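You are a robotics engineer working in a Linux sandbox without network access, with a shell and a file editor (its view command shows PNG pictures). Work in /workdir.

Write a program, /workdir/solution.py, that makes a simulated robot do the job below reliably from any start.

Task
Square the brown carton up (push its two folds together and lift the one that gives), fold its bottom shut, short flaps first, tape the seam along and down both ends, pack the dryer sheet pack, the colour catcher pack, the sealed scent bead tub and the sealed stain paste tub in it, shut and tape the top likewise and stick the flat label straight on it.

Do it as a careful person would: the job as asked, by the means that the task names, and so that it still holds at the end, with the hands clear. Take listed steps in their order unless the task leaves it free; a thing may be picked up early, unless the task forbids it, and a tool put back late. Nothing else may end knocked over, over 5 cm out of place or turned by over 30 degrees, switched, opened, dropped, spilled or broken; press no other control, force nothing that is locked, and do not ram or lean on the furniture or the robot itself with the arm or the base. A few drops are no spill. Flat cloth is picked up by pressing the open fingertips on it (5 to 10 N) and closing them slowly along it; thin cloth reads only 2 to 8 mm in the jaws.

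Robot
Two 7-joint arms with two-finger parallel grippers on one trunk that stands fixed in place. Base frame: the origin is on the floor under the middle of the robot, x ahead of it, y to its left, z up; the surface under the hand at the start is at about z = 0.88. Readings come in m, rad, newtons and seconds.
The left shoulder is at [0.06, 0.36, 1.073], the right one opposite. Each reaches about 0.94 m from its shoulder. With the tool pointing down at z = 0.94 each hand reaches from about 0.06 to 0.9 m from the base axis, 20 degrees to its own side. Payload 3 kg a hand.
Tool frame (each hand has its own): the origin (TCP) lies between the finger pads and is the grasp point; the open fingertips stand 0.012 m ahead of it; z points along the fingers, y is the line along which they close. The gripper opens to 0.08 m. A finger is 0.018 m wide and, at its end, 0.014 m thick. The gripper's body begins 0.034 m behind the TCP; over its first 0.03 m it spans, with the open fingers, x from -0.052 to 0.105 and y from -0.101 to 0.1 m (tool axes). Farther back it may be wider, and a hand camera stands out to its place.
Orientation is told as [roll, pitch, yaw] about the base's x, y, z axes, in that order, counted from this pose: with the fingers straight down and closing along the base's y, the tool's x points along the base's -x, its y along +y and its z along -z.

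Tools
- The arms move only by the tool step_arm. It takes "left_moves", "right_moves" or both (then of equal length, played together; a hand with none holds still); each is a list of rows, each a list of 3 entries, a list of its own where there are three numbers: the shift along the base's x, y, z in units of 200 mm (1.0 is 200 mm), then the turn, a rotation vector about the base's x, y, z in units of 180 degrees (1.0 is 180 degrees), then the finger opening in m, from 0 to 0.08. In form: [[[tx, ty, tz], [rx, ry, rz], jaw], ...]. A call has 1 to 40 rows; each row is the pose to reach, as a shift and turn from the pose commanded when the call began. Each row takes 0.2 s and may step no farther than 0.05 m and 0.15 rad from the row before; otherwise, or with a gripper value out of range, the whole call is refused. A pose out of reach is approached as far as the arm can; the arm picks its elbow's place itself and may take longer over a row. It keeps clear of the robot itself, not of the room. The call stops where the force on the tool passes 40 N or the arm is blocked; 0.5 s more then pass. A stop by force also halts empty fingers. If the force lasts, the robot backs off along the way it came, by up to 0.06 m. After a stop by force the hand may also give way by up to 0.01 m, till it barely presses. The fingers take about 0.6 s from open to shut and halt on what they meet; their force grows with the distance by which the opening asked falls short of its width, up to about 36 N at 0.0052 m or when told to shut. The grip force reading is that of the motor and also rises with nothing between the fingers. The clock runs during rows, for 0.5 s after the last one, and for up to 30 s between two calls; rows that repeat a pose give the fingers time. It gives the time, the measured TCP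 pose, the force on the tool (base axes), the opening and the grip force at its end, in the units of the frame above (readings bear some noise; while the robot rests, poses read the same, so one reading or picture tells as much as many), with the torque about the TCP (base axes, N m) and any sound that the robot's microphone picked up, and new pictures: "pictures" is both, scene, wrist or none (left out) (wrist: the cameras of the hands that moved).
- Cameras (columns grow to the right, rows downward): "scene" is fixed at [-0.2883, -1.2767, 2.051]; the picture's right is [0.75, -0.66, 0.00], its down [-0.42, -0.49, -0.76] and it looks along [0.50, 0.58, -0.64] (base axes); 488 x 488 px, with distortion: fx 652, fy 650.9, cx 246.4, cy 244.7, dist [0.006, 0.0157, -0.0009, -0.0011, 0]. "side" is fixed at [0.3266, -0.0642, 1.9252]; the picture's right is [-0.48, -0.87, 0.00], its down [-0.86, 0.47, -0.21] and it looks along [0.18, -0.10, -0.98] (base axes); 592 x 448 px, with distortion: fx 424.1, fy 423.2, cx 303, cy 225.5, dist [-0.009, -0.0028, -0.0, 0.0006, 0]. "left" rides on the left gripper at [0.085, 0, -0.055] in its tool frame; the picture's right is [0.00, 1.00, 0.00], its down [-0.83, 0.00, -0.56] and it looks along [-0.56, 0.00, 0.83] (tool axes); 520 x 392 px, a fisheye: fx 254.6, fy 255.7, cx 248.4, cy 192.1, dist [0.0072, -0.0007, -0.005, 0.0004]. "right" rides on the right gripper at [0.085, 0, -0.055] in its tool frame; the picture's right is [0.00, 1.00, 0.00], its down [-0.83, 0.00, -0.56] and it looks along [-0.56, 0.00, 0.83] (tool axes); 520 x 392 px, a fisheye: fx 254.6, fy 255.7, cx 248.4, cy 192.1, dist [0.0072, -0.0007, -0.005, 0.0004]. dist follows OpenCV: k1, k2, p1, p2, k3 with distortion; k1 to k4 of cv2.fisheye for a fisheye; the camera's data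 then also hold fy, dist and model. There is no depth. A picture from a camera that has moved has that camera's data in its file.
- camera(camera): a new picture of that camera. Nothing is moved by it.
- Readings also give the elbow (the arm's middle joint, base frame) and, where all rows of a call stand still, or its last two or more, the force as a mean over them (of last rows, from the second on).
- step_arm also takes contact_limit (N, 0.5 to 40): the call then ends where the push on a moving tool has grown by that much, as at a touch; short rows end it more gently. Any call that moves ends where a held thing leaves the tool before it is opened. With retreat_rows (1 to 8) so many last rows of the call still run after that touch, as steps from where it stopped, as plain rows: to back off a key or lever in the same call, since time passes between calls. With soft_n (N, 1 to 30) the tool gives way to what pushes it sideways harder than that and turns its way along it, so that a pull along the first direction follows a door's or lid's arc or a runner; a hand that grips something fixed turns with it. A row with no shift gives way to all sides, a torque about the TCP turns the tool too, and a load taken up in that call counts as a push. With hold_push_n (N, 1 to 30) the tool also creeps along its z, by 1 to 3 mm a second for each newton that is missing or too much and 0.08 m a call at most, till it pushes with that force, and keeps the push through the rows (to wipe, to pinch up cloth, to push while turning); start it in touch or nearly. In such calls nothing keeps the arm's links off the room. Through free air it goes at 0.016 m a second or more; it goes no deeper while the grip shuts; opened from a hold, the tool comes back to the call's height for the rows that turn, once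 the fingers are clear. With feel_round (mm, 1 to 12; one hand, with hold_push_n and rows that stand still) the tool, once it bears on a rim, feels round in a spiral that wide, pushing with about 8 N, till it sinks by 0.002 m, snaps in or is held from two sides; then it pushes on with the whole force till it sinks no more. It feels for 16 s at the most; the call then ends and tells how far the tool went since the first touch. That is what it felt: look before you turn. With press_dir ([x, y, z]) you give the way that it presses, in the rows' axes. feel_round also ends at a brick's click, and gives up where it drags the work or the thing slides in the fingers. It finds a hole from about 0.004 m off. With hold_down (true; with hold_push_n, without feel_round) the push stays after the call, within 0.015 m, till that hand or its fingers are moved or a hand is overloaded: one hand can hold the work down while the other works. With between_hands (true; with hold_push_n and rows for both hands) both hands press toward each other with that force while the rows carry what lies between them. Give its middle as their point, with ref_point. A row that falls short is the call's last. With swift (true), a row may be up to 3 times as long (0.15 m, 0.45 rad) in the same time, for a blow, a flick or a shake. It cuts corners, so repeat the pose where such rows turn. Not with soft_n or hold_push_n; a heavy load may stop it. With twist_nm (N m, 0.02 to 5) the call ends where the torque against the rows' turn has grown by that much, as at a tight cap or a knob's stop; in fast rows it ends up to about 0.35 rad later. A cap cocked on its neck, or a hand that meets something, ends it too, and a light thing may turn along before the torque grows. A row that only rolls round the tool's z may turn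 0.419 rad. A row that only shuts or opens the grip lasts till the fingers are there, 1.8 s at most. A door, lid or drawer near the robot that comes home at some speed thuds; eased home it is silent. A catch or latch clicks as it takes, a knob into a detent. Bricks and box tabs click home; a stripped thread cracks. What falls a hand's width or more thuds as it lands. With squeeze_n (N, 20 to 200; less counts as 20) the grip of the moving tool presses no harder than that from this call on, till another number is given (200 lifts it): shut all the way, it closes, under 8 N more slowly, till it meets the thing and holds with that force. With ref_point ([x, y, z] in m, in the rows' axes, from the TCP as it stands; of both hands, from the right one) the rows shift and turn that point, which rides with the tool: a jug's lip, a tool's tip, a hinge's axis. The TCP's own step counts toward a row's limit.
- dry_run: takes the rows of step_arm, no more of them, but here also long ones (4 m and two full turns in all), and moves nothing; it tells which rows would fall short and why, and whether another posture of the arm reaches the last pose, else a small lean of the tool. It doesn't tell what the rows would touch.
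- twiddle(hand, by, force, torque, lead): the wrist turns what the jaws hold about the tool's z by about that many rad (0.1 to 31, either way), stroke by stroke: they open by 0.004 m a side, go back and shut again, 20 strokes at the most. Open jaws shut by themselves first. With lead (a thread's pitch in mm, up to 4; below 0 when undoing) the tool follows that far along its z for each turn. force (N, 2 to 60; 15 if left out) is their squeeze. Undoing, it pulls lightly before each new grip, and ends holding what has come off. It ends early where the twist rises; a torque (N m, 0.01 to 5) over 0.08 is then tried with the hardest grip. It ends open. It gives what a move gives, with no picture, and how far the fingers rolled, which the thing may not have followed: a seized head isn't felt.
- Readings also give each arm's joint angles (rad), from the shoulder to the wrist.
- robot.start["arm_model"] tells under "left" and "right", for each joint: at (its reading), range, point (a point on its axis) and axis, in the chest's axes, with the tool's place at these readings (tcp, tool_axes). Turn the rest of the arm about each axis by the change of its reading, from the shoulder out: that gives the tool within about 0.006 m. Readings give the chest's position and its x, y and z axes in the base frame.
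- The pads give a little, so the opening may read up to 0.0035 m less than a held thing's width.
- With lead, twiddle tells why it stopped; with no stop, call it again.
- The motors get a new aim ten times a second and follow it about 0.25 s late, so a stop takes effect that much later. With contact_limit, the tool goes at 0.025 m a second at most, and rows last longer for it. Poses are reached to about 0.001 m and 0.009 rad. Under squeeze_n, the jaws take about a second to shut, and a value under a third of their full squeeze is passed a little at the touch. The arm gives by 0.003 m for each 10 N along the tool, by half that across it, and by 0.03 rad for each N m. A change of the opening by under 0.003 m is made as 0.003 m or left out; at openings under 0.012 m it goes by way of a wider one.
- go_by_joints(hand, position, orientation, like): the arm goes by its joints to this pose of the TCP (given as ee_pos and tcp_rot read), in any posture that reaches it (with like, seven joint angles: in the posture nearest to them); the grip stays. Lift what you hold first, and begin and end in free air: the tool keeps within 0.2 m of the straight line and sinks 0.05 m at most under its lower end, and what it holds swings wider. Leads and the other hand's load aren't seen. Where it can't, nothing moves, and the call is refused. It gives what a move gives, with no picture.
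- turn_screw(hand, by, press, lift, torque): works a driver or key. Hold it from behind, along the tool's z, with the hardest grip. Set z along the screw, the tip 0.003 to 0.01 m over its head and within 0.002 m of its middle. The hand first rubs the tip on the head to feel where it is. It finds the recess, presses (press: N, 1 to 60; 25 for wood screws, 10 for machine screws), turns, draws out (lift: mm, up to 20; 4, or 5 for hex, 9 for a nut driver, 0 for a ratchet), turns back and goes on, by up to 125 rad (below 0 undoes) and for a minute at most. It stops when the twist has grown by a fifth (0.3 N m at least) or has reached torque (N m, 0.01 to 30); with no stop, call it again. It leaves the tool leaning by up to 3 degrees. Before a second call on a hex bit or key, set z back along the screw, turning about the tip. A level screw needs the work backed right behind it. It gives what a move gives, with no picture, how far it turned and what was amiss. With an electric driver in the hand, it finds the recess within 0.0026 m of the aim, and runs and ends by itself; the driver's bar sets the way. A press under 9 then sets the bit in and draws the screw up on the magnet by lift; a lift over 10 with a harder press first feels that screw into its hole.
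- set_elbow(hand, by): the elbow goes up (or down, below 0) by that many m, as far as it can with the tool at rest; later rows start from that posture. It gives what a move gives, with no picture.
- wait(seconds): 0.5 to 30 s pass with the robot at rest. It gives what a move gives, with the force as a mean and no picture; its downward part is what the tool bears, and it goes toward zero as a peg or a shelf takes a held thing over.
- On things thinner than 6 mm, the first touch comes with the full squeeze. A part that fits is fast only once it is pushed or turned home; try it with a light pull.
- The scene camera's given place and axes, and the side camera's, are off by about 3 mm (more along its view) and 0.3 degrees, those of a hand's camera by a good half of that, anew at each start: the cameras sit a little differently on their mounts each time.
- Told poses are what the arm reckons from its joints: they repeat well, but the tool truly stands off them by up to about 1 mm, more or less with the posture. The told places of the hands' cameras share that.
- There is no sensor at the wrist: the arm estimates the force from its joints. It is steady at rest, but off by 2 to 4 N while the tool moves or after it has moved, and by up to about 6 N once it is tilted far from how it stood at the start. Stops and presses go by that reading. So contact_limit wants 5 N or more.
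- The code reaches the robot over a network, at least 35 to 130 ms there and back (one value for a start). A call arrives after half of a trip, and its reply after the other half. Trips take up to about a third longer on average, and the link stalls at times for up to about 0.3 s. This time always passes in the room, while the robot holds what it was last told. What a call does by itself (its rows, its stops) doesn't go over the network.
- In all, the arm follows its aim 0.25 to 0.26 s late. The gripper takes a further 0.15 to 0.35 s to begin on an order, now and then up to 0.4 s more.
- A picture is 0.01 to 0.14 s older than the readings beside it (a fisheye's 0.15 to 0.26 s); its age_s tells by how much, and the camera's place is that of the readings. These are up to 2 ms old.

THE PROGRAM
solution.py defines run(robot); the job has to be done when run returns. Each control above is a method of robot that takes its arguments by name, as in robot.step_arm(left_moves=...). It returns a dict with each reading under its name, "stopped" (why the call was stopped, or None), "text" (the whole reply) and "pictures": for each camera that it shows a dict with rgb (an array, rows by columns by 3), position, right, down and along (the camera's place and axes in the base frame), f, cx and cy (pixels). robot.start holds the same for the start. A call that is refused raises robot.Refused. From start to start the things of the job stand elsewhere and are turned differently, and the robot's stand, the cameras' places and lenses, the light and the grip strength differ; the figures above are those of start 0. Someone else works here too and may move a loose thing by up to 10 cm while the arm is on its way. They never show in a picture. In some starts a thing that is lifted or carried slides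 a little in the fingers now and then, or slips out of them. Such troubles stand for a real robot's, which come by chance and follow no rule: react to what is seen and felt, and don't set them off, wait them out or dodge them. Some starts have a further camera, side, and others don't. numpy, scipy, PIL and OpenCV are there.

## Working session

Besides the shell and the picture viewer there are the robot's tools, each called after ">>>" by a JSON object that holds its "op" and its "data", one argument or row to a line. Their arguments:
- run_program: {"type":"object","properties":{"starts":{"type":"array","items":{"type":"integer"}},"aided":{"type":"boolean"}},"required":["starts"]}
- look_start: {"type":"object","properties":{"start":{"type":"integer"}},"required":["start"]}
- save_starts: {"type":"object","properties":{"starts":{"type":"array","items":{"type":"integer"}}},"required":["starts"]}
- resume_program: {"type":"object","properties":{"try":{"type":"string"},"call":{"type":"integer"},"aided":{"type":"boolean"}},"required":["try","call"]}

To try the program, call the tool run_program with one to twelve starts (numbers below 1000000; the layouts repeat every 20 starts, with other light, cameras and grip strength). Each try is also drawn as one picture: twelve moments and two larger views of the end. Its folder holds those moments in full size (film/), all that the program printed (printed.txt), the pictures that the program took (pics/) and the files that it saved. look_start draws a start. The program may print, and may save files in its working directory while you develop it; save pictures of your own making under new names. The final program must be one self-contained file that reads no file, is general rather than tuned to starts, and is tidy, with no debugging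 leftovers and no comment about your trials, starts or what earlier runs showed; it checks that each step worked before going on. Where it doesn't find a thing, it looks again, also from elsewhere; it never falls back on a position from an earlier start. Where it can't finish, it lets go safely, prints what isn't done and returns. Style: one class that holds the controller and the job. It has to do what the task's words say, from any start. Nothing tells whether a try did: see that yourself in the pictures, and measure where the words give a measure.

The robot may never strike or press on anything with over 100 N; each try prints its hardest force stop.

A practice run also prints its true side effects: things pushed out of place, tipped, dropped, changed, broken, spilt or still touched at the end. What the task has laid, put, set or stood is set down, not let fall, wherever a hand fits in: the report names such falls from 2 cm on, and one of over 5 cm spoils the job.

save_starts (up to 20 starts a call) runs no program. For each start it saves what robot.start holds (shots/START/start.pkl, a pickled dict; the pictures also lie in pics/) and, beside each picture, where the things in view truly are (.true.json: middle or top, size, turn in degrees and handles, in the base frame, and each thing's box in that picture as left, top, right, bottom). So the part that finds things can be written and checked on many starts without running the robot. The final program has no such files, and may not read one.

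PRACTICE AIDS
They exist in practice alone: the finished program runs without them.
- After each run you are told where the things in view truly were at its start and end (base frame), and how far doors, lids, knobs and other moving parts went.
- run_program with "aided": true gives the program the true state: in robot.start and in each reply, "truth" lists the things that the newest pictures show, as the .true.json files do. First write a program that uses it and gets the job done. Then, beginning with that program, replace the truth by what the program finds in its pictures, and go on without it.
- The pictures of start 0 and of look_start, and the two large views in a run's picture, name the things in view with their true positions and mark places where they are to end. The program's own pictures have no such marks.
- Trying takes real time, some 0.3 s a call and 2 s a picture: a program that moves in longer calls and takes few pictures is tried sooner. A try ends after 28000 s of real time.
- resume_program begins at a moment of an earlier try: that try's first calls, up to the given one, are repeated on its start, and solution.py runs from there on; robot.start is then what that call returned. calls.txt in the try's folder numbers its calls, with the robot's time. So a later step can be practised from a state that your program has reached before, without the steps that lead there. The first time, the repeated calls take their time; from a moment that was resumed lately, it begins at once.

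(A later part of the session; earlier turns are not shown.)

View /workdir/v/s0_scene.png

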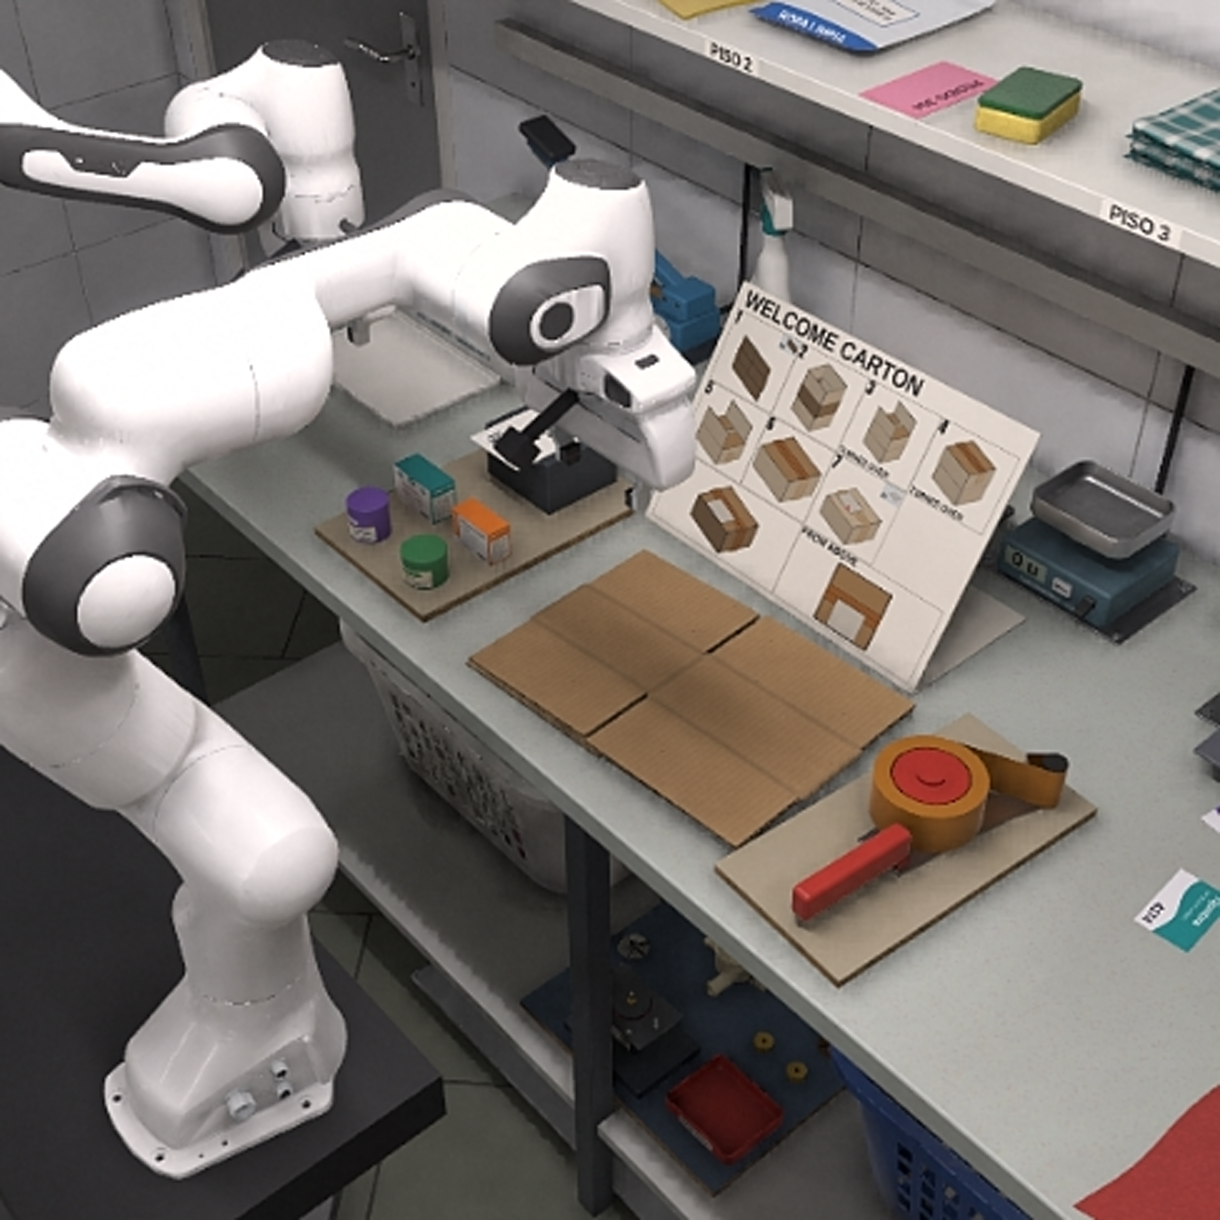

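View /workdir/v/s0_side.png

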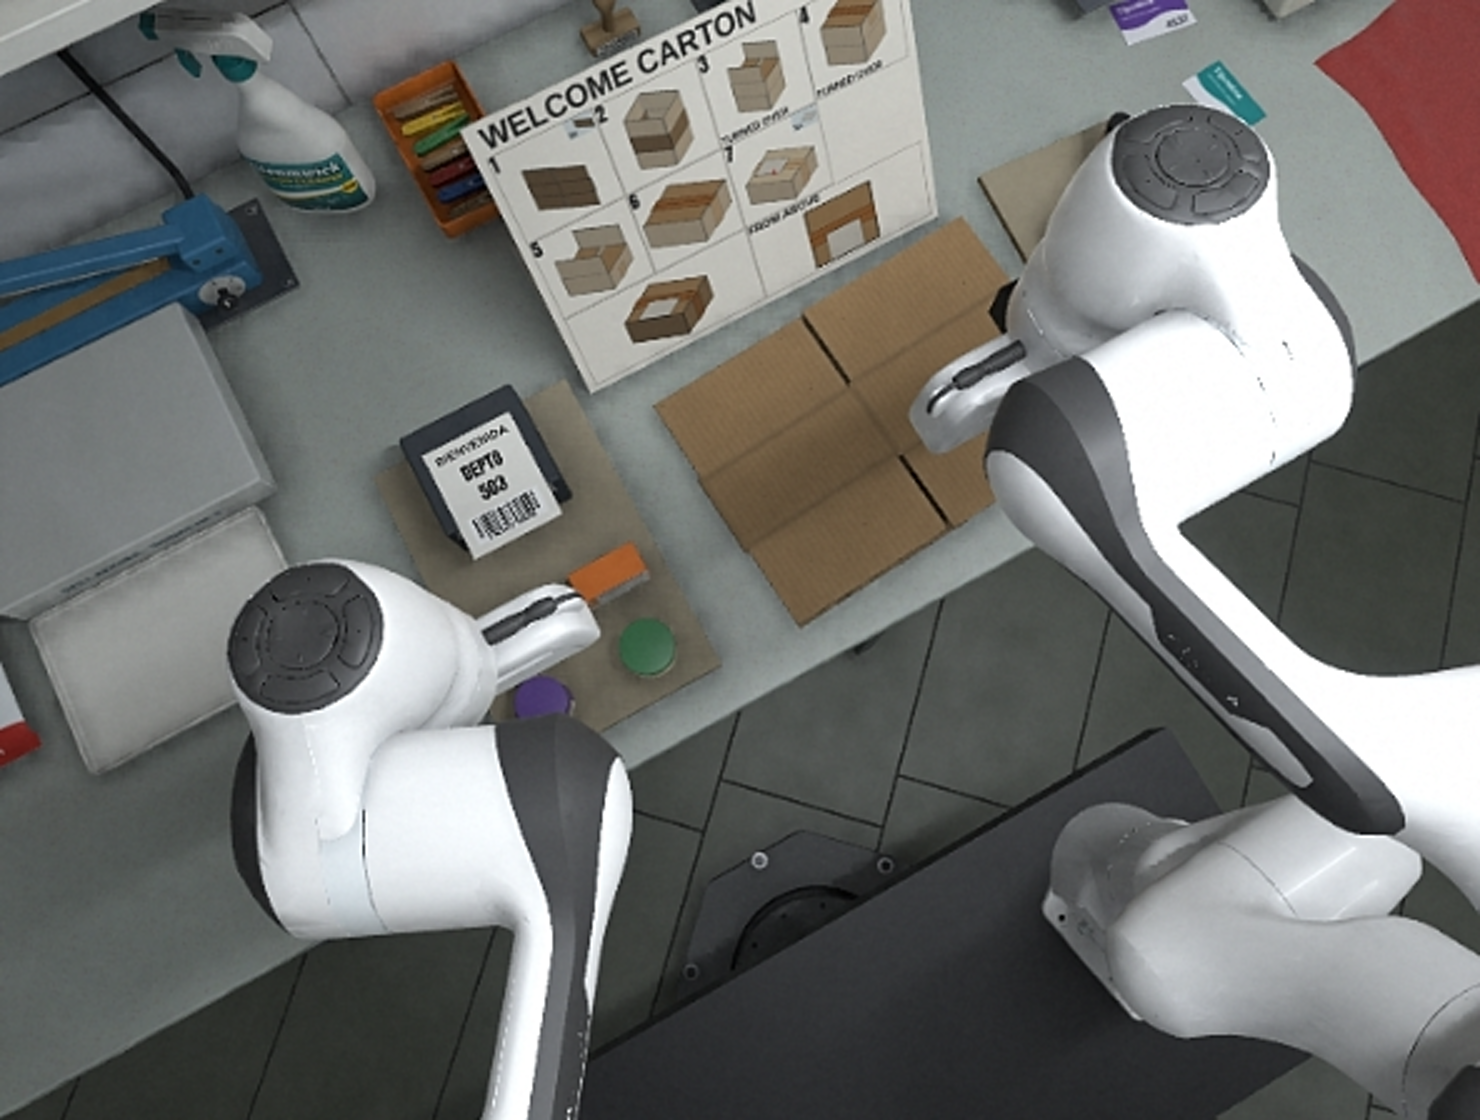

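View /workdir/v/s0_right.png

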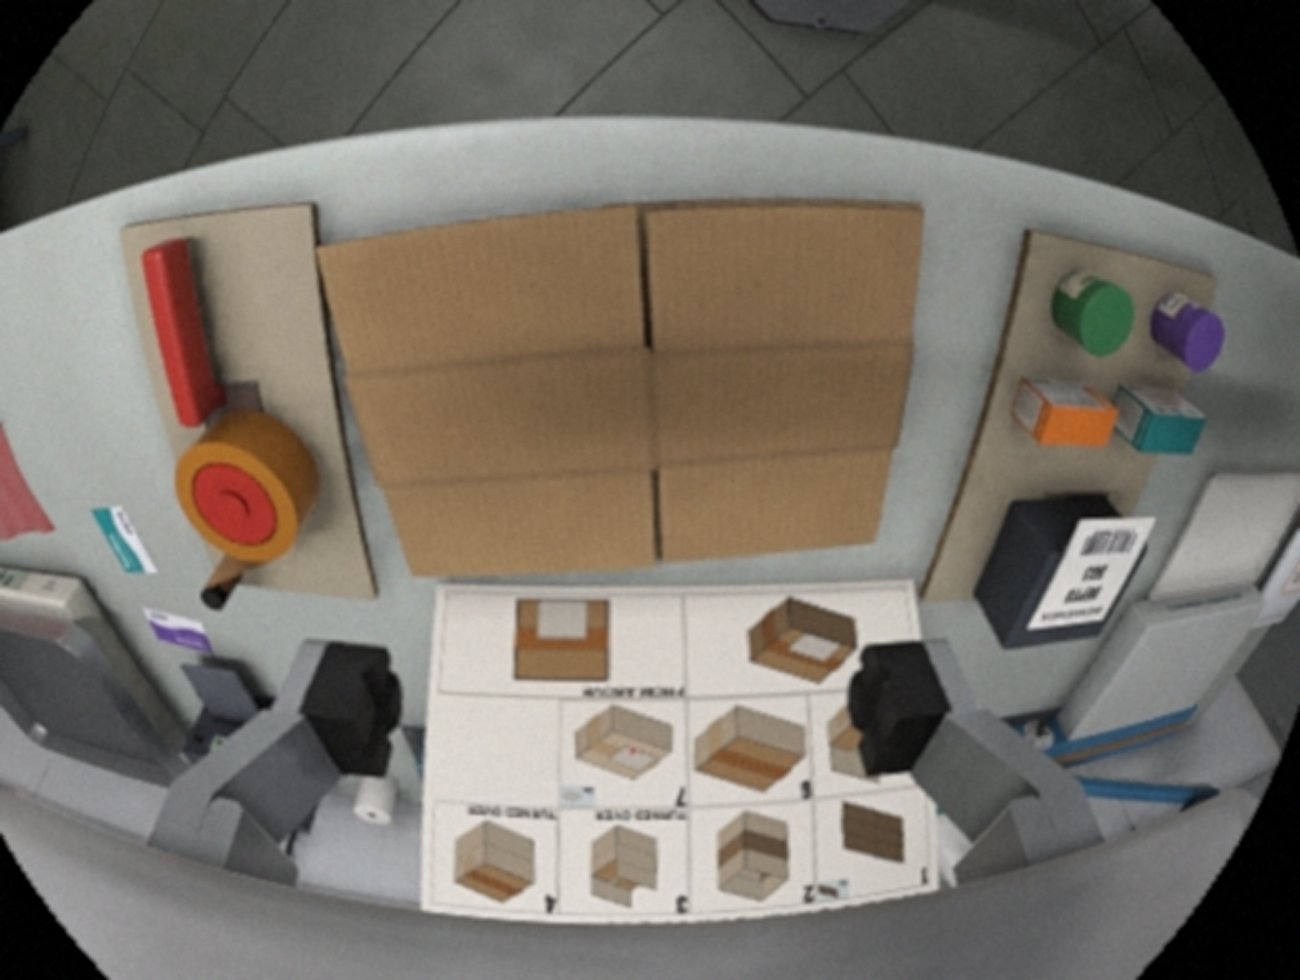

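```bash
cd /workdir; python3 -c "import mujoco;print(mujoco.__version__)"; python3 -c "
import pickle,cv2,numpy as np
for cam in ['scene','right','left','side']:
    ims=[]
    for s in range(20):
        d=pickle.load(open(f'shots/{s}/start.pkl','rb'))
        if cam=='scene': print(s,d['left_ee_pos'],d['right_ee_pos'],d['chest position'],d['chest axes'][0],[ (k,v['rgb'].shape,round(v['f'])) for k,v in d['pictures'].items()], d['pictures']['scene']['position'],d['pictures']['side']['position'])
        im=d['pictures'][cam]['rgb'][:,:,::-1]
        im=cv2.resize(im,(400,int(400*0.85)),interpolation=cv2.INTER_AREA)
        cv2.putText(im,str(s),(5,25),0,0.8,(0,255,255),2)
        ims.append(im)
    cv2.imwrite(f'v/all_{cam}.png',np.vstack([np.hstack(ims[i*5:i*5+5]) for i in range(4)]))
"
```

```text
3.10.0
0 [0.4788, 0.0781, 1.1828] [0.4728, -0.3684, 1.2181] [0.0, -0.0, 1.0731] [1.0, 0.0004, 0.0] [('scene', (488, 488, 3), 652), ('right', (392, 520, 3), 255), ('left', (392, 520, 3), 255), ('side', (448, 592, 3), 424)] [-0.2883 -1.2767  2.051 ] [ 0.3266 -0.0642  1.9252]
1 [0.6111, 0.0918, 1.1555] [0.6066, -0.3403, 1.1388] [0.0, 0.0, 1.0728] [1.0, 0.0004, 0.0] [('scene', (488, 488, 3), 526), ('right', (392, 520, 3), 255), ('left', (392, 520, 3), 255), ('side', (448, 592, 3), 475)] [ 0.2053 -0.7276  1.728 ] [0.1956 0.0716 1.8879]
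2 [0.5272, 0.055, 1.2094] [0.5462, -0.4365, 1.1592] [-0.0002, 0.0001, 1.0729] [1.0, 0.0, 0.0] [('scene', (488, 488, 3), 443), ('right', (392, 520, 3), 255), ('left', (392, 520, 3), 255), ('side', (448, 592, 3), 581)] [ 0.1281 -0.8363  1.5791] [ 0.1756 -0.2127  1.8951]
3 [0.5707, 0.2833, 1.1604] [0.4684, -0.2209, 1.2417] [-0.0001, 0.0, 1.0729] [1.0, 0.0004, 0.0] [('scene', (488, 488, 3), 419), ('right', (392, 520, 3), 255), ('left', (392, 520, 3), 255), ('side', (448, 592, 3), 608)] [ 0.7572 -0.5305  1.7899] [ 0.3382 -0.0299  1.9417]
4 [0.5633, 0.1112, 1.2168] [0.5446, -0.3302, 1.1756] [-0.0001, 0.0002, 1.073] [1.0, 0.0004, 0.0] [('scene', (488, 488, 3), 652), ('right', (392, 520, 3), 255), ('left', (392, 520, 3), 255), ('side', (448, 592, 3), 500)] [-0.0951 -1.0333  1.7748] [ 0.2182 -0.0419  1.9025]
5 [0.6731, 0.1508, 1.1535] [0.5222, -0.3236, 1.1815] [0.0001, 0.0001, 1.073] [1.0, 0.0004, 0.0] [('scene', (488, 488, 3), 553), ('right', (392, 520, 3), 255), ('left', (392, 520, 3), 255), ('side', (448, 592, 3), 528)] [0.1192 0.2504 1.7427] [ 0.641  -0.0662  1.933 ]
6 [0.5939, 0.2727, 1.1572] [0.6087, -0.2391, 1.1573] [-0.0001, -0.0002, 1.073] [1.0, 0.0004, 0.0] [('scene', (488, 488, 3), 531), ('right', (392, 520, 3), 255), ('left', (392, 520, 3), 255), ('side', (448, 592, 3), 466)] [ 0.314  -0.7558  1.5964] [0.2697 0.1397 1.9064]
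7 [0.4648, 0.2485, 1.1452] [0.5358, -0.1453, 1.1396] [0.0, -0.0, 1.073] [1.0, 0.0, 0.0] [('scene', (488, 488, 3), 498), ('right', (392, 520, 3), 255), ('left', (392, 520, 3), 255), ('side', (448, 592, 3), 477)] [ 0.3087 -0.771   1.5135] [0.2547 0.0463 1.9037]
8 [0.584, 0.2341, 1.2335] [0.5906, -0.1612, 1.2121] [-0.0, 0.0002, 1.073] [1.0, 0.0004, 0.0] [('scene', (488, 488, 3), 577), ('right', (392, 520, 3), 255), ('left', (392, 520, 3), 255), ('side', (448, 592, 3), 572)] [ 0.2637 -0.6811  1.636 ] [0.8066 0.0879 1.9036]
9 [0.5218, 0.3176, 1.1567] [0.5136, -0.2021, 1.2377] [-0.0002, 0.0, 1.0731] [1.0, 0.0004, 0.0] [('scene', (488, 488, 3), 512), ('right', (392, 520, 3), 255), ('left', (392, 520, 3), 255), ('side', (448, 592, 3), 520)] [ 0.187  -0.6527  1.5659] [0.2355 0.1013 1.8715]
10 [0.5851, 0.1427, 1.1451] [0.5081, -0.3727, 1.1994] [-0.0002, -0.0001, 1.0729] [1.0, 0.0, 0.0] [('scene', (488, 488, 3), 533), ('right', (392, 520, 3), 255), ('left', (392, 520, 3), 255), ('side', (448, 592, 3), 449)] [0.1194 0.2666 1.7544] [ 0.635  -0.2106  1.9301]
11 [0.5265, 0.0612, 1.1866] [0.4931, -0.4313, 1.2157] [-0.0, -0.0001, 1.0729] [1.0, 0.0004, 0.0] [('scene', (488, 488, 3), 516), ('right', (392, 520, 3), 255), ('left', (392, 520, 3), 255), ('side', (448, 592, 3), 514)] [-0.0435 -0.7695  1.5392] [ 0.1997 -0.1111  1.9095]
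12 [0.5442, 0.2258, 1.1734] [0.6147, -0.1844, 1.1528] [-0.0001, 0.0, 1.0729] [1.0, 0.0004, 0.0] [('scene', (488, 488, 3), 576), ('right', (392, 520, 3), 255), ('left', (392, 520, 3), 255), ('side', (448, 592, 3), 497)] [ 0.2628 -0.6831  1.6792] [0.7097 0.1888 1.893 ]
13 [0.5849, 0.1884, 1.2198] [0.5372, -0.2787, 1.2217] [-0.0, 0.0, 1.0729] [1.0, 0.0, 0.0] [('scene', (488, 488, 3), 481), ('right', (392, 520, 3), 255), ('left', (392, 520, 3), 255), ('side', (448, 592, 3), 379)] [ 0.3113 -0.7755  1.5986] [0.3522 0.0194 1.9137]
14 [0.4952, 0.2802, 1.1798] [0.4901, -0.1598, 1.1496] [0.0001, -0.0, 1.0731] [1.0, 0.0, 0.0] [('scene', (488, 488, 3), 652), ('right', (392, 520, 3), 255), ('left', (392, 520, 3), 255), ('side', (448, 592, 3), 484)] [ 0.0039 -1.2124  2.0244] [0.5971 0.1892 1.9099]
15 [0.6347, 0.2286, 1.2377] [0.6341, -0.2881, 1.1665] [-0.0, -0.0, 1.073] [1.0, 0.0004, 0.0] [('scene', (488, 488, 3), 561), ('right', (392, 520, 3), 255), ('left', (392, 520, 3), 255), ('side', (448, 592, 3), 507)] [0.1354 0.2591 1.7825] [0.6858 0.0415 1.9127]
16 [0.648, 0.1874, 1.151] [0.4412, -0.2753, 1.1345] [-0.0, 0.0001, 1.0731] [1.0, 0.0004, 0.0] [('scene', (488, 488, 3), 580), ('right', (392, 520, 3), 255), ('left', (392, 520, 3), 255), ('side', (448, 592, 3), 546)] [0.2119 0.2679 1.7976] [ 0.6971 -0.11    1.9402]
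17 [0.5358, 0.2811, 1.1644] [0.6497, -0.1538, 1.1494] [-0.0002, -0.0002, 1.073] [1.0, 0.0004, 0.0] [('scene', (488, 488, 3), 584), ('right', (392, 520, 3), 255), ('left', (392, 520, 3), 255), ('side', (448, 592, 3), 537)] [0.801  0.4949 1.661 ] [ 0.1803 -0.1068  1.8562]
18 [0.5396, 0.3069, 1.1507] [0.5622, -0.2353, 1.1801] [-0.0, -0.0, 1.0729] [1.0, 0.0, 0.0] [('scene', (488, 488, 3), 652), ('right', (392, 520, 3), 255), ('left', (392, 520, 3), 255), ('side', (448, 592, 3), 481)] [ 0.0631 -0.6776  1.5817] [0.2085 0.1588 1.9139]
19 [0.4776, 0.2289, 1.1559] [0.5717, -0.2453, 1.1565] [-0.0001, -0.0001, 1.0732] [1.0, 0.0, 0.0] [('scene', (488, 488, 3), 652), ('right', (392, 520, 3), 255), ('left', (392, 520, 3), 255), ('side', (448, 592, 3), 507)] [ 0.1037 -0.9916  1.7972] [0.1895 0.0899 1.9007]
```

View /workdir/v/all_scene.png

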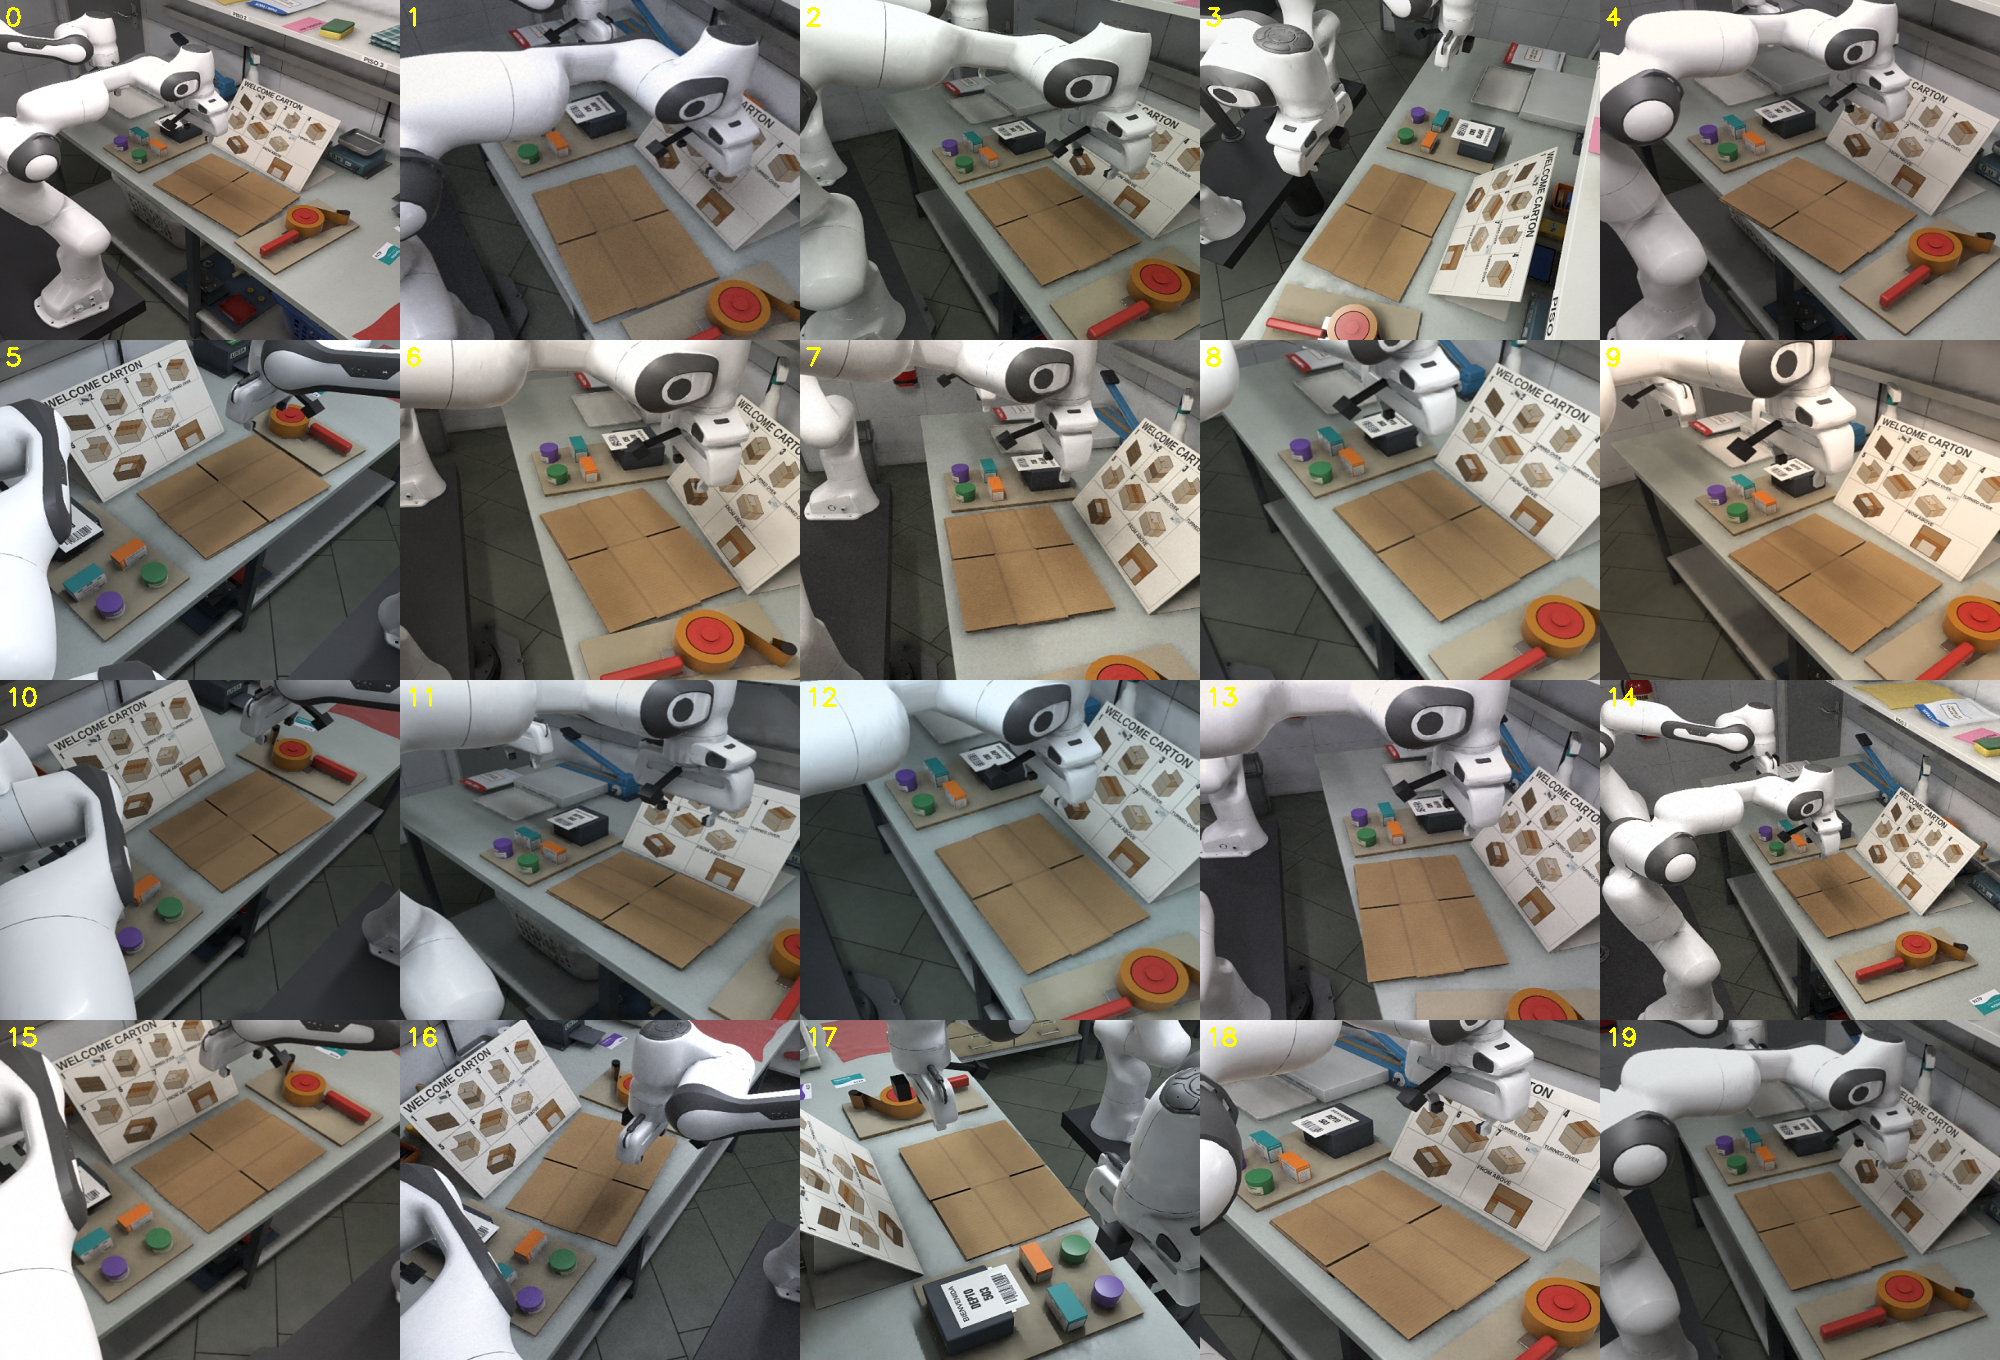

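View /workdir/v/all_right.png

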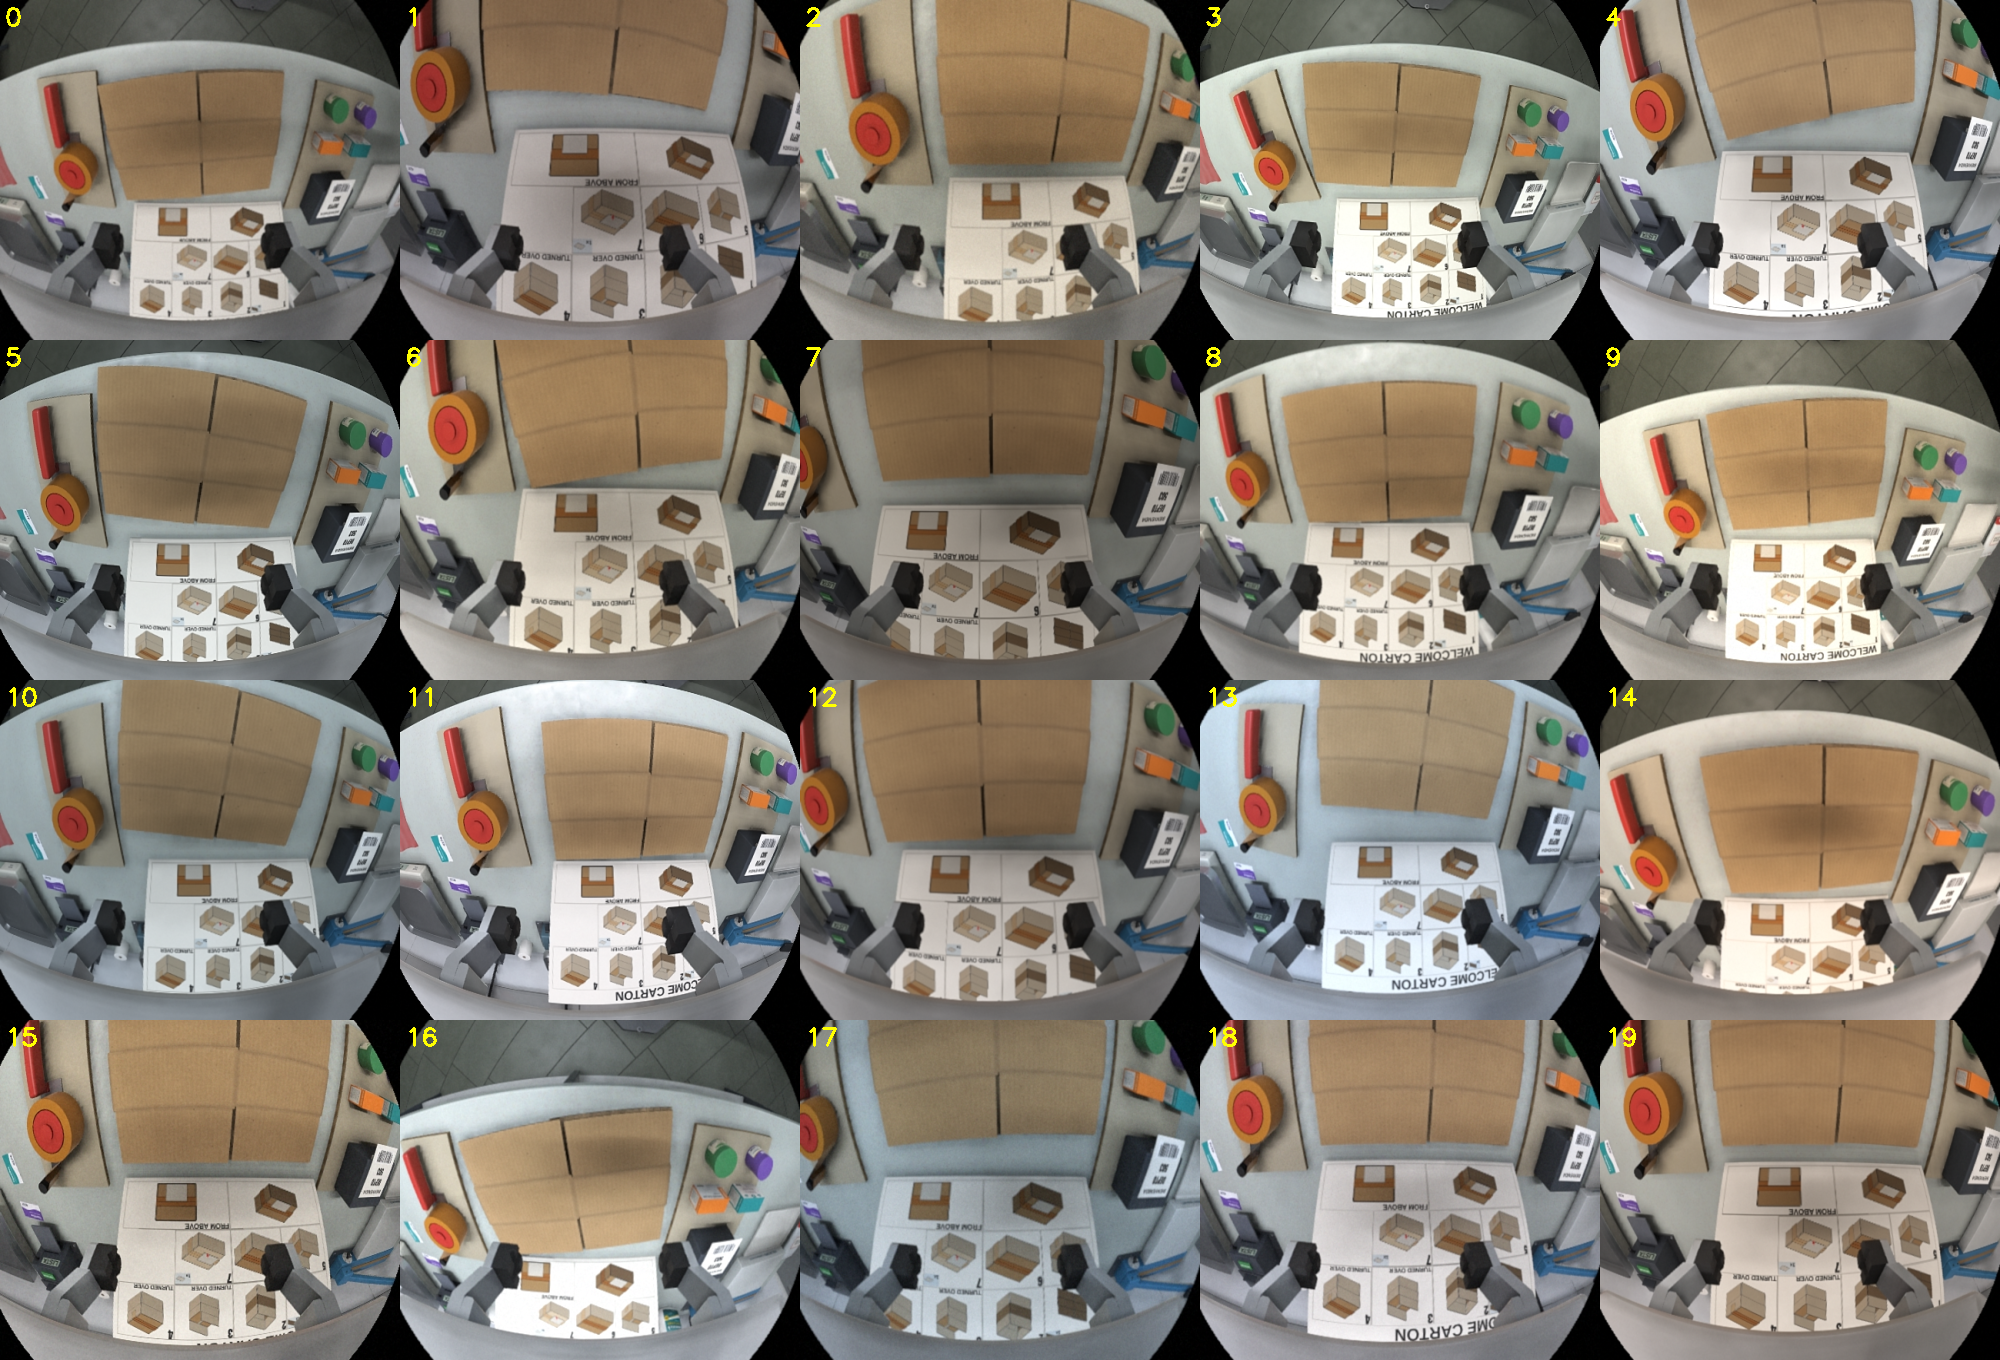

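```bash
cd /workdir; mkdir -p dev; cat > dev/base.py <<'E'
import pickle
import numpy as np
import cv2
from scipy.spatial.transform import Rotation as Rot

DOWN = np.diag([-1.0, 1.0, -1.0])
HANDS = ("left", "right")
X, Y, Z = np.eye(3)
np.set_printoptions(precision=4, suppress=True, linewidth=160)


def vec(*a):
    return np.array(a, float)


def unit(v):
    return np.asarray(v, float) / np.linalg.norm(v)


def turn(axis, deg):
    return Rot.from_rotvec(unit(axis) * np.radians(deg)).as_matrix()


def tool(z, x):
    z = unit(z)
    x = unit(np.asarray(x, float) - z * np.dot(x, z))
    return np.column_stack([x, np.cross(z, x), z])


class Base:
    def __init__(self, robot):
        self.robot = robot
        self.now = robot.start
        self.n = 0
        self.shots = []
        self.aim = {h: self.measured(h) for h in HANDS}
        self.jaw = {h: (0.0 if self.now[h + "_grip_force"] > 5 else round(self.now[h + "_gripper_width"], 3)) for h in HANDS}
        self.jaw = {h: min(max(j, 0.0), 0.08) for h, j in self.jaw.items()}

    def measured(self, h):
        return (np.array(self.now[h + "_ee_pos"], float),
                Rot.from_euler("xyz", self.now[h + "_tcp_rot"]).as_matrix() @ DOWN)

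    def force(self, h):
        return np.array(self.now[h + "_wrist_force"], float)

    def play(self, rows, **opt):
        """rows: {hand: [(p, R, jaw), ...]}"""
        n = len(next(iter(rows.values())))
        for i in range(0, n, 40):
            args = {}
            for h, rs in rows.items():
                p0, R0 = self.aim[h]
                args[h + "_moves"] = [[((p - p0) / 0.2).tolist(),
                                       (Rot.from_matrix(R @ R0.T).as_rotvec() / np.pi).tolist(), float(j)]
                                      for p, R, j in rs[i:i + 40]]
            self.now = self.robot.step_arm(**args, **opt)
            self.n += 1
            loose = self.now["stopped"] or any(k in opt for k in ("soft_n", "hold_push_n"))
            for h, rs in rows.items():
                p, R, j = rs[i:i + 40][-1]
                self.jaw[h] = j
                err = np.linalg.norm(self.measured(h)[0] - p)
                if err > 0.012 and not loose:
                    print("   SHORT", h, err, self.now["text"][:400])
                self.aim[h] = self.measured(h) if loose or err > 0.012 else (p, R)
            extra = [l for l in self.now["text"].split("\n") if not l.startswith(("left_", "right_", "chest", "clock", "truth"))]
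            if extra:
                print("   [%d]" % self.n, " | ".join(extra)[:600])
            if self.now["stopped"]:
                return False
        return True

    def go(self, left=None, right=None, speed=0.2, spin=0.65, hold=0, **opt):
        """left/right: waypoint (p,R,jaw) or list of waypoints; None entries keep the former value"""
        ways = {}
        for h, w in (("left", left), ("right", right)):
            if w is None:
                continue
            w = [w] if isinstance(w, tuple) else w
            cur = (*self.aim[h], self.jaw[h])
            ways[h] = [cur]
            for q in w:
                q = tuple(q) + (None,) * (3 - len(q))
                cur = tuple(c if a is None else a for a, c in zip(q, cur))
                cur = (np.array(cur[0], float), cur[1], cur[2])
                ways[h].append(cur)
        m = max(len(w) for w in ways.values())
        rows = {h: [] for h in ways}
        for k in range(1, m):
            legs = {h: (w[min(k - 1, len(w) - 1)], w[min(k, len(w) - 1)]) for h, w in ways.items()}
            rv = {h: Rot.from_matrix(b[1] @ a[1].T).as_rotvec() for h, (a, b) in legs.items()}
            n = max(max(np.linalg.norm(b[0] - a[0]) / (speed * 0.2), np.linalg.norm(rv[h]) / (spin * 0.2)) for h, (a, b) in legs.items())
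            n = max(1, int(np.ceil(n - 1e-6)))
            for h, (a, b) in legs.items():
                for t in np.arange(1, n + 1) / n:
                    rows[h].append((a[0] + t * (b[0] - a[0]), Rot.from_rotvec(t * rv[h]).as_matrix() @ a[1], b[2]))
        for h in rows:
            rows[h] += [rows[h][-1]] * hold
        return self.play(rows, **opt)

    def look(self, cam, tag=""):
        r = self.robot.camera(camera=cam)
        self.n += 1
        self.truth = {t["name"]: t for t in r.get("truth", [])} if isinstance(r.get("truth", []), list) else r.get("truth")
        pic = r["pictures"][cam]
        self.shots.append((tag, cam, pic, self.truth, {h: self.measured(h) for h in HANDS}))
        return pic

    def save(self):
        pickle.dump(self.shots, open("shots.pkl", "wb"))

    def state(self, tag=""):
        s = "[%d] %s t=%.1f" % (self.n, tag, self.now["clock"])
        for h in HANDS:
            s += "\n     %s p=%s F=%s T=%s w=%.4f q=%s" % (h[0], self.measured(h)[0], self.now[h + "_wrist_force"], self.now[h + "_torque"], self.now[h + "_gripper_width"], np.round(self.now[h + "_joint angles"], 2))
        print(s)

    def camera_pose(self, eye, target, down):
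        """tool pose that puts the hand camera at eye looking at target, picture's down near `down`"""
        a = unit(np.array(target) - eye)
        d = unit(np.array(down, float) - a * np.dot(down, a))
        C = np.column_stack([np.cross(d, a), d, a])
        Ct = np.column_stack([Y, unit([-0.83, 0, -0.56]), unit([-0.56, 0, 0.83])])
        R = C @ Ct.T
        return (np.array(eye) - R @ vec(0.085, 0, -0.055), R)
E
cat > dev/e1.py <<'E'

def run(robot):
    c = Base(robot)
    print([a for a in dir(robot) if not a.startswith('_')])
    print(robot.start.get("truth"))
    try:
        c.go(right=c.camera_pose(vec(0.60, -0.32, 1.14), vec(0.83, -0.32, 1.0), (1, 0, 1)), left=(vec(0.5,0.2,1.15),DOWN))
        c.state(); c.look("right", "leaf")
        c.go(right=c.camera_pose(vec(0.63, -0.40, 1.06), vec(0.79, -0.42, 0.93), (1, 0, 1)))
        c.state(); c.look("right", "leaf")
        c.go(right=c.camera_pose(vec(0.63, -0.24, 1.06), vec(0.79, -0.22, 0.93), (1, 0, 1)))
        c.state(); c.look("right", "leaf")
        c.go(right=[(vec(0.55,-0.4,1.15),DOWN),c.camera_pose(vec(0.6, -0.65, 1.15), vec(0.6, -0.65, 0.9), (1, 0, 0))])
        c.state(); c.look("right", "gun"); print(c.truth.get("red tape gun"))
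        c.go(right=c.camera_pose(vec(0.7, -0.67, 1.07), vec(0.72, -0.67, 0.9), (1, 0, 0)))
        c.state(); c.look("right", "gun")
        c.go(right=c.camera_pose(vec(0.70, -0.82, 1.03), vec(0.70, -0.67, 0.94), (0, 0, 1)))
        c.state(); c.look("right", "gun"); c.look("scene")
        c.go(right=[(vec(0.65,-0.7,1.1),DOWN),c.camera_pose(vec(0.56, -0.78, 1.02), vec(0.70, -0.68, 0.93), (0, 0, 1))])
        c.state(); c.look("right", "gun")
        c.go(right=[(vec(0.65,-0.7,1.1),DOWN),c.camera_pose(vec(0.68, -0.52, 1.06), vec(0.71, -0.66, 0.92), (0, 0, 1))])
        c.state(); c.look("right", "gun")
        c.go(right=[(vec(0.55,-0.5,1.15),DOWN), c.camera_pose(vec(0.6, -0.18, 1.02), vec(0.66, 0.02, 0.95), (0, 0, 1))])
        c.state(); c.look("right", "label")
        c.go(right=[c.camera_pose(vec(0.5, -0.1, 1.15), vec(0.5, 0.2, 1.12), (0, 0, 1))])
        c.state(); c.look("right", "hand"); c.look("scene")
        c.go(left=(None, turn(Z,-90)@DOWN, 0.04))
        c.state(); c.look("right", "hand")
        c.go(left=(None, None, 0.0))
        c.state(); c.look("right", "hand")
        print(c.now["text"])
    finally:
        c.save()
E
cat dev/base.py dev/e1.py > solution.py
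```

```text
(no output)
```

>>> {"op": "run_program", "data": {
  "starts": [0],
  "aided": true
}}

```text
start 0: the program ran to its end; ended at 37 s after 26 calls; force stops 0; side effects: none; picture: runs/002_start0/film.png
truly, at the start (base frame, m): brown carton middle [0.586, -0.267, 0.882], turned -86.0 degrees; dryer sheet pack middle [0.57, 0.075, 0.917], turned -90.0 degrees; brown carton inside top [0.547, -0.27, 0.976], turned -86.0 degrees; colour catcher pack middle [0.57, -0.035, 0.915], turned -90.0 degrees; sealed scent bead tub middle [0.49, 0.075, 0.916], turned -90.0 degrees; sealed stain paste tub middle [0.49, -0.035, 0.912], turned -90.0 degrees; flat label middle [0.69, 0.02, 0.967], turned -90.0 degrees; supplies work board middle [0.615, 0.02, 0.886], turned -90.0 degrees; brown carton back bottom flap middle [0.506, -0.458, 0.892], turned to 0.0 degrees (shut 90.0, open 0.0); brown carton left bottom flap middle [0.497, -0.261, 0.889], turned to 0.0 degrees (shut 90.0, open 0.0); brown carton front bottom flap middle [0.494, -0.274, 0.882], turned to 0.0 degrees (shut 90.0, open 0.0); brown carton right bottom flap middle [0.511, -0.47, 0.885], turned to -0.0 degrees (shut 90.0, open 0.0); label feeder middle [0.716, 0.02, 0.929], turned -90.0 degrees; brown carton back wall middle [0.599, -0.452, 0.892], turned to 178.0 degrees (shut 90.0, open 0.0); brown carton left wall middle [0.585, -0.255, 0.889], turned to 2.0 degrees (shut 90.0, open 0.0); brown carton right wall middle [0.6, -0.465, 0.885], turned to 2.0 degrees (shut 90.0, open 0.0)
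truly, at the end (base frame, m): brown carton middle [0.586, -0.267, 0.882], turned -86.0 degrees; dryer sheet pack middle [0.57, 0.075, 0.917], turned -90.0 degrees; brown carton inside top [0.547, -0.27, 0.976], turned -86.0 degrees; colour catcher pack middle [0.57, -0.035, 0.915], turned -90.0 degrees; sealed scent bead tub middle [0.49, 0.075, 0.916], turned -90.0 degrees; sealed stain paste tub middle [0.49, -0.035, 0.912], turned -90.0 degrees; flat label middle [0.69, 0.02, 0.967], turned -90.0 degrees; supplies work board middle [0.615, 0.02, 0.886], turned -90.0 degrees; label feeder middle [0.716, 0.02, 0.929], turned -90.0 degrees; brown carton left bottom flap middle [0.497, -0.261, 0.889], turned to 0.0 degrees (shut 90.0, open 0.0); weighing tray middle [0.73, 0.37, 0.886], turned -90.0 degrees; brown carton left wall middle [0.585, -0.255, 0.889], turned to 2.0 degrees (shut 90.0, open 0.0); brown carton front bottom flap middle [0.494, -0.274, 0.882], turned to 0.0 degrees (shut 90.0, open 0.0); brown carton left top flap middle [0.674, -0.249, 0.889], turned to 0.0 degrees (shut 90.0, open 0.0); brown carton front top flap middle [0.678, -0.261, 0.882], turned to 0.0 degrees (shut 90.0, open 0.0)
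truly, parts that move: brown carton back bottom flap turns from 90 (shut) to 0 (open) degrees: 0 at the start, 0 to 0 on the way, 0 at the end; brown carton left bottom flap turns from 90 (shut) to 0 (open) degrees: 0 at the start, 0 to 0 on the way, 0 at the end; brown carton front bottom flap turns from 90 (shut) to 0 (open) degrees: 0 at the start, 0 to 0 on the way, 0 at the end; brown carton right bottom flap turns from 90 (shut) to 0 (open) degrees: -0 at the start, -0 to -0 on the way, -0 at the end; brown carton back wall turns from 90 (shut) to 0 (open) degrees: 178 at the start, 178 to 178 on the way, 178 at the end; brown carton left wall turns from 90 (shut) to 0 (open) degrees: 2 at the start, 2 to 2 on the way, 2 at the end; brown carton right wall turns from 90 (shut) to 0 (open) degrees: 2 at the start, 2 to 2 on the way, 2 at the end; brown carton left top flap turns from 90 (shut) to 0 (open) degrees: 0 at the start, 0 to 0 on the way, 0 at the end
    l p=[0.4999 0.1999 1.15  ] F=[-0.7, -0.6, -1.2] T=[0.05, -0.14, -0.06] w=0.0800 q=[-0.37 -0.36  0.63  2.17  0.22  1.28  0.17]
     r p=[ 0.7001 -0.6115  1.0237] F=[0.3, -0.1, 0.3] T=[-0.02, 0.27, 0.24] w=0.0800 q=[-0.06  0.42 -0.32  1.67 -0.05  0.95  1.04]
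   [18] right joints allow a turn about the tool's z of: [3.665, -2.094]
[18]  t=29.2
     l p=[0.4999 0.1999 1.15  ] F=[-0.8, -0.4, -0.3] T=[0.03, -0.14, -0.06] w=0.0800 q=[-0.37 -0.36  0.63  2.17  0.22  1.28  0.17]
     r p=[ 0.6293 -0.0836  1.0288] F=[0.9, 0.1, 1.0] T=[-0.26, 0.28, 0.21] w=0.0800 q=[ 0.35  0.17  0.04  2.09  0.9   0.65 -1.57]
   [20] right joints allow a turn about the tool's z of: [3.665, -1.92]
[20]  t=31.9
     l p=[0.5  0.2  1.15] F=[-0.3, -0.1, -0.8] T=[0.0, -0.11, -0.05] w=0.0800 q=[-0.37 -0.36  0.63  2.17  0.22  1.28  0.17]
     r p=[ 0.501  -0.0026  1.1801] F=[-0.3, -2.4, 1.6] T=[-0.29, -0.05, 0.2] w=0.0800 q=[ 0.4  -0.19  0.1   2.18  1.03  0.94 -1.62]
   [23] left joints allow a turn about the tool's z of: [2.443, -4.189]
[23]  t=35.2
     l p=[0.5    0.1997 1.1501] F=[-0.8, -0.9, -1.3] T=[0.09, -0.19, -0.04] w=0.0402 q=[-0.13 -0.32  0.43  2.17  0.13  1.26 -1.33]
     r p=[ 0.5007 -0.0027  1.1803] F=[0.6, -0.7, 1.7] T=[-0.39, 0.17, 0.26] w=0.0800 q=[ 0.4  -0.19  0.1   2.18  1.03  0.94 -1.62]
   [25] left joints allow a turn about the tool's z of: [2.443, -4.189]
[25]  t=36.7
     l p=[0.5001 0.1999 1.1499] F=[-0.5, -0.2, -1.3] T=[0.02, -0.16, -0.04] w=0.0000 q=[-0.13 -0.32  0.43  2.17  0.13  1.26 -1.33]
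     r p=[ 0.5008 -0.0027  1.1802] F=[0.7, -0.7, 1.8] T=[-0.4, 0.17, 0.26] w=0.0800 q=[ 0.4  -0.19  0.1   2.18  1.03  0.94 -1.62]
clock: 36.7
left_ee_pos: [0.5001, 0.1999, 1.1499]
left_tcp_rot: [-0.002, 0.004, -1.571]
left_wrist_force: [-0.5, -0.2, -1.3]
left_mean force: [-0.47, -0.15, -1.32]
left_torque: [0.02, -0.16, -0.04]
left_gripper_width: 0.0
left_grip_force: 27.7
left_joint angles: [-0.131, -0.316, 0.428, 2.173, 0.134, 1.262, -1.333]
left_elbow: [0.0378, 0.3232, 1.397]
right_ee_pos: [0.5008, -0.0027, 1.1802]
right_tcp_rot: [0.003, -0.881, 1.569]
right_wrist_force: [0.7, -0.7, 1.8]
right_mean force: [0.71, -0.66, 1.73]
right_torque: [-0.4, 0.17, 0.26]
right_gripper_width: 0.08
right_grip_force: 0.0
right_joint angles: [0.401, -0.187, 0.103, 2.182, 1.03, 0.935, -1.623]
right_elbow: [0.0772, -0.3439, 1.399]
left joints allow a turn about the tool's z of: [2.443, -4.189]
chest position: [0.0, -0.0, 1.0731]
chest axes: [[1.0, 0.0, 0.0], [0.0, 1.0, 0.0], [0.0, 0.0, 1.0]]
```

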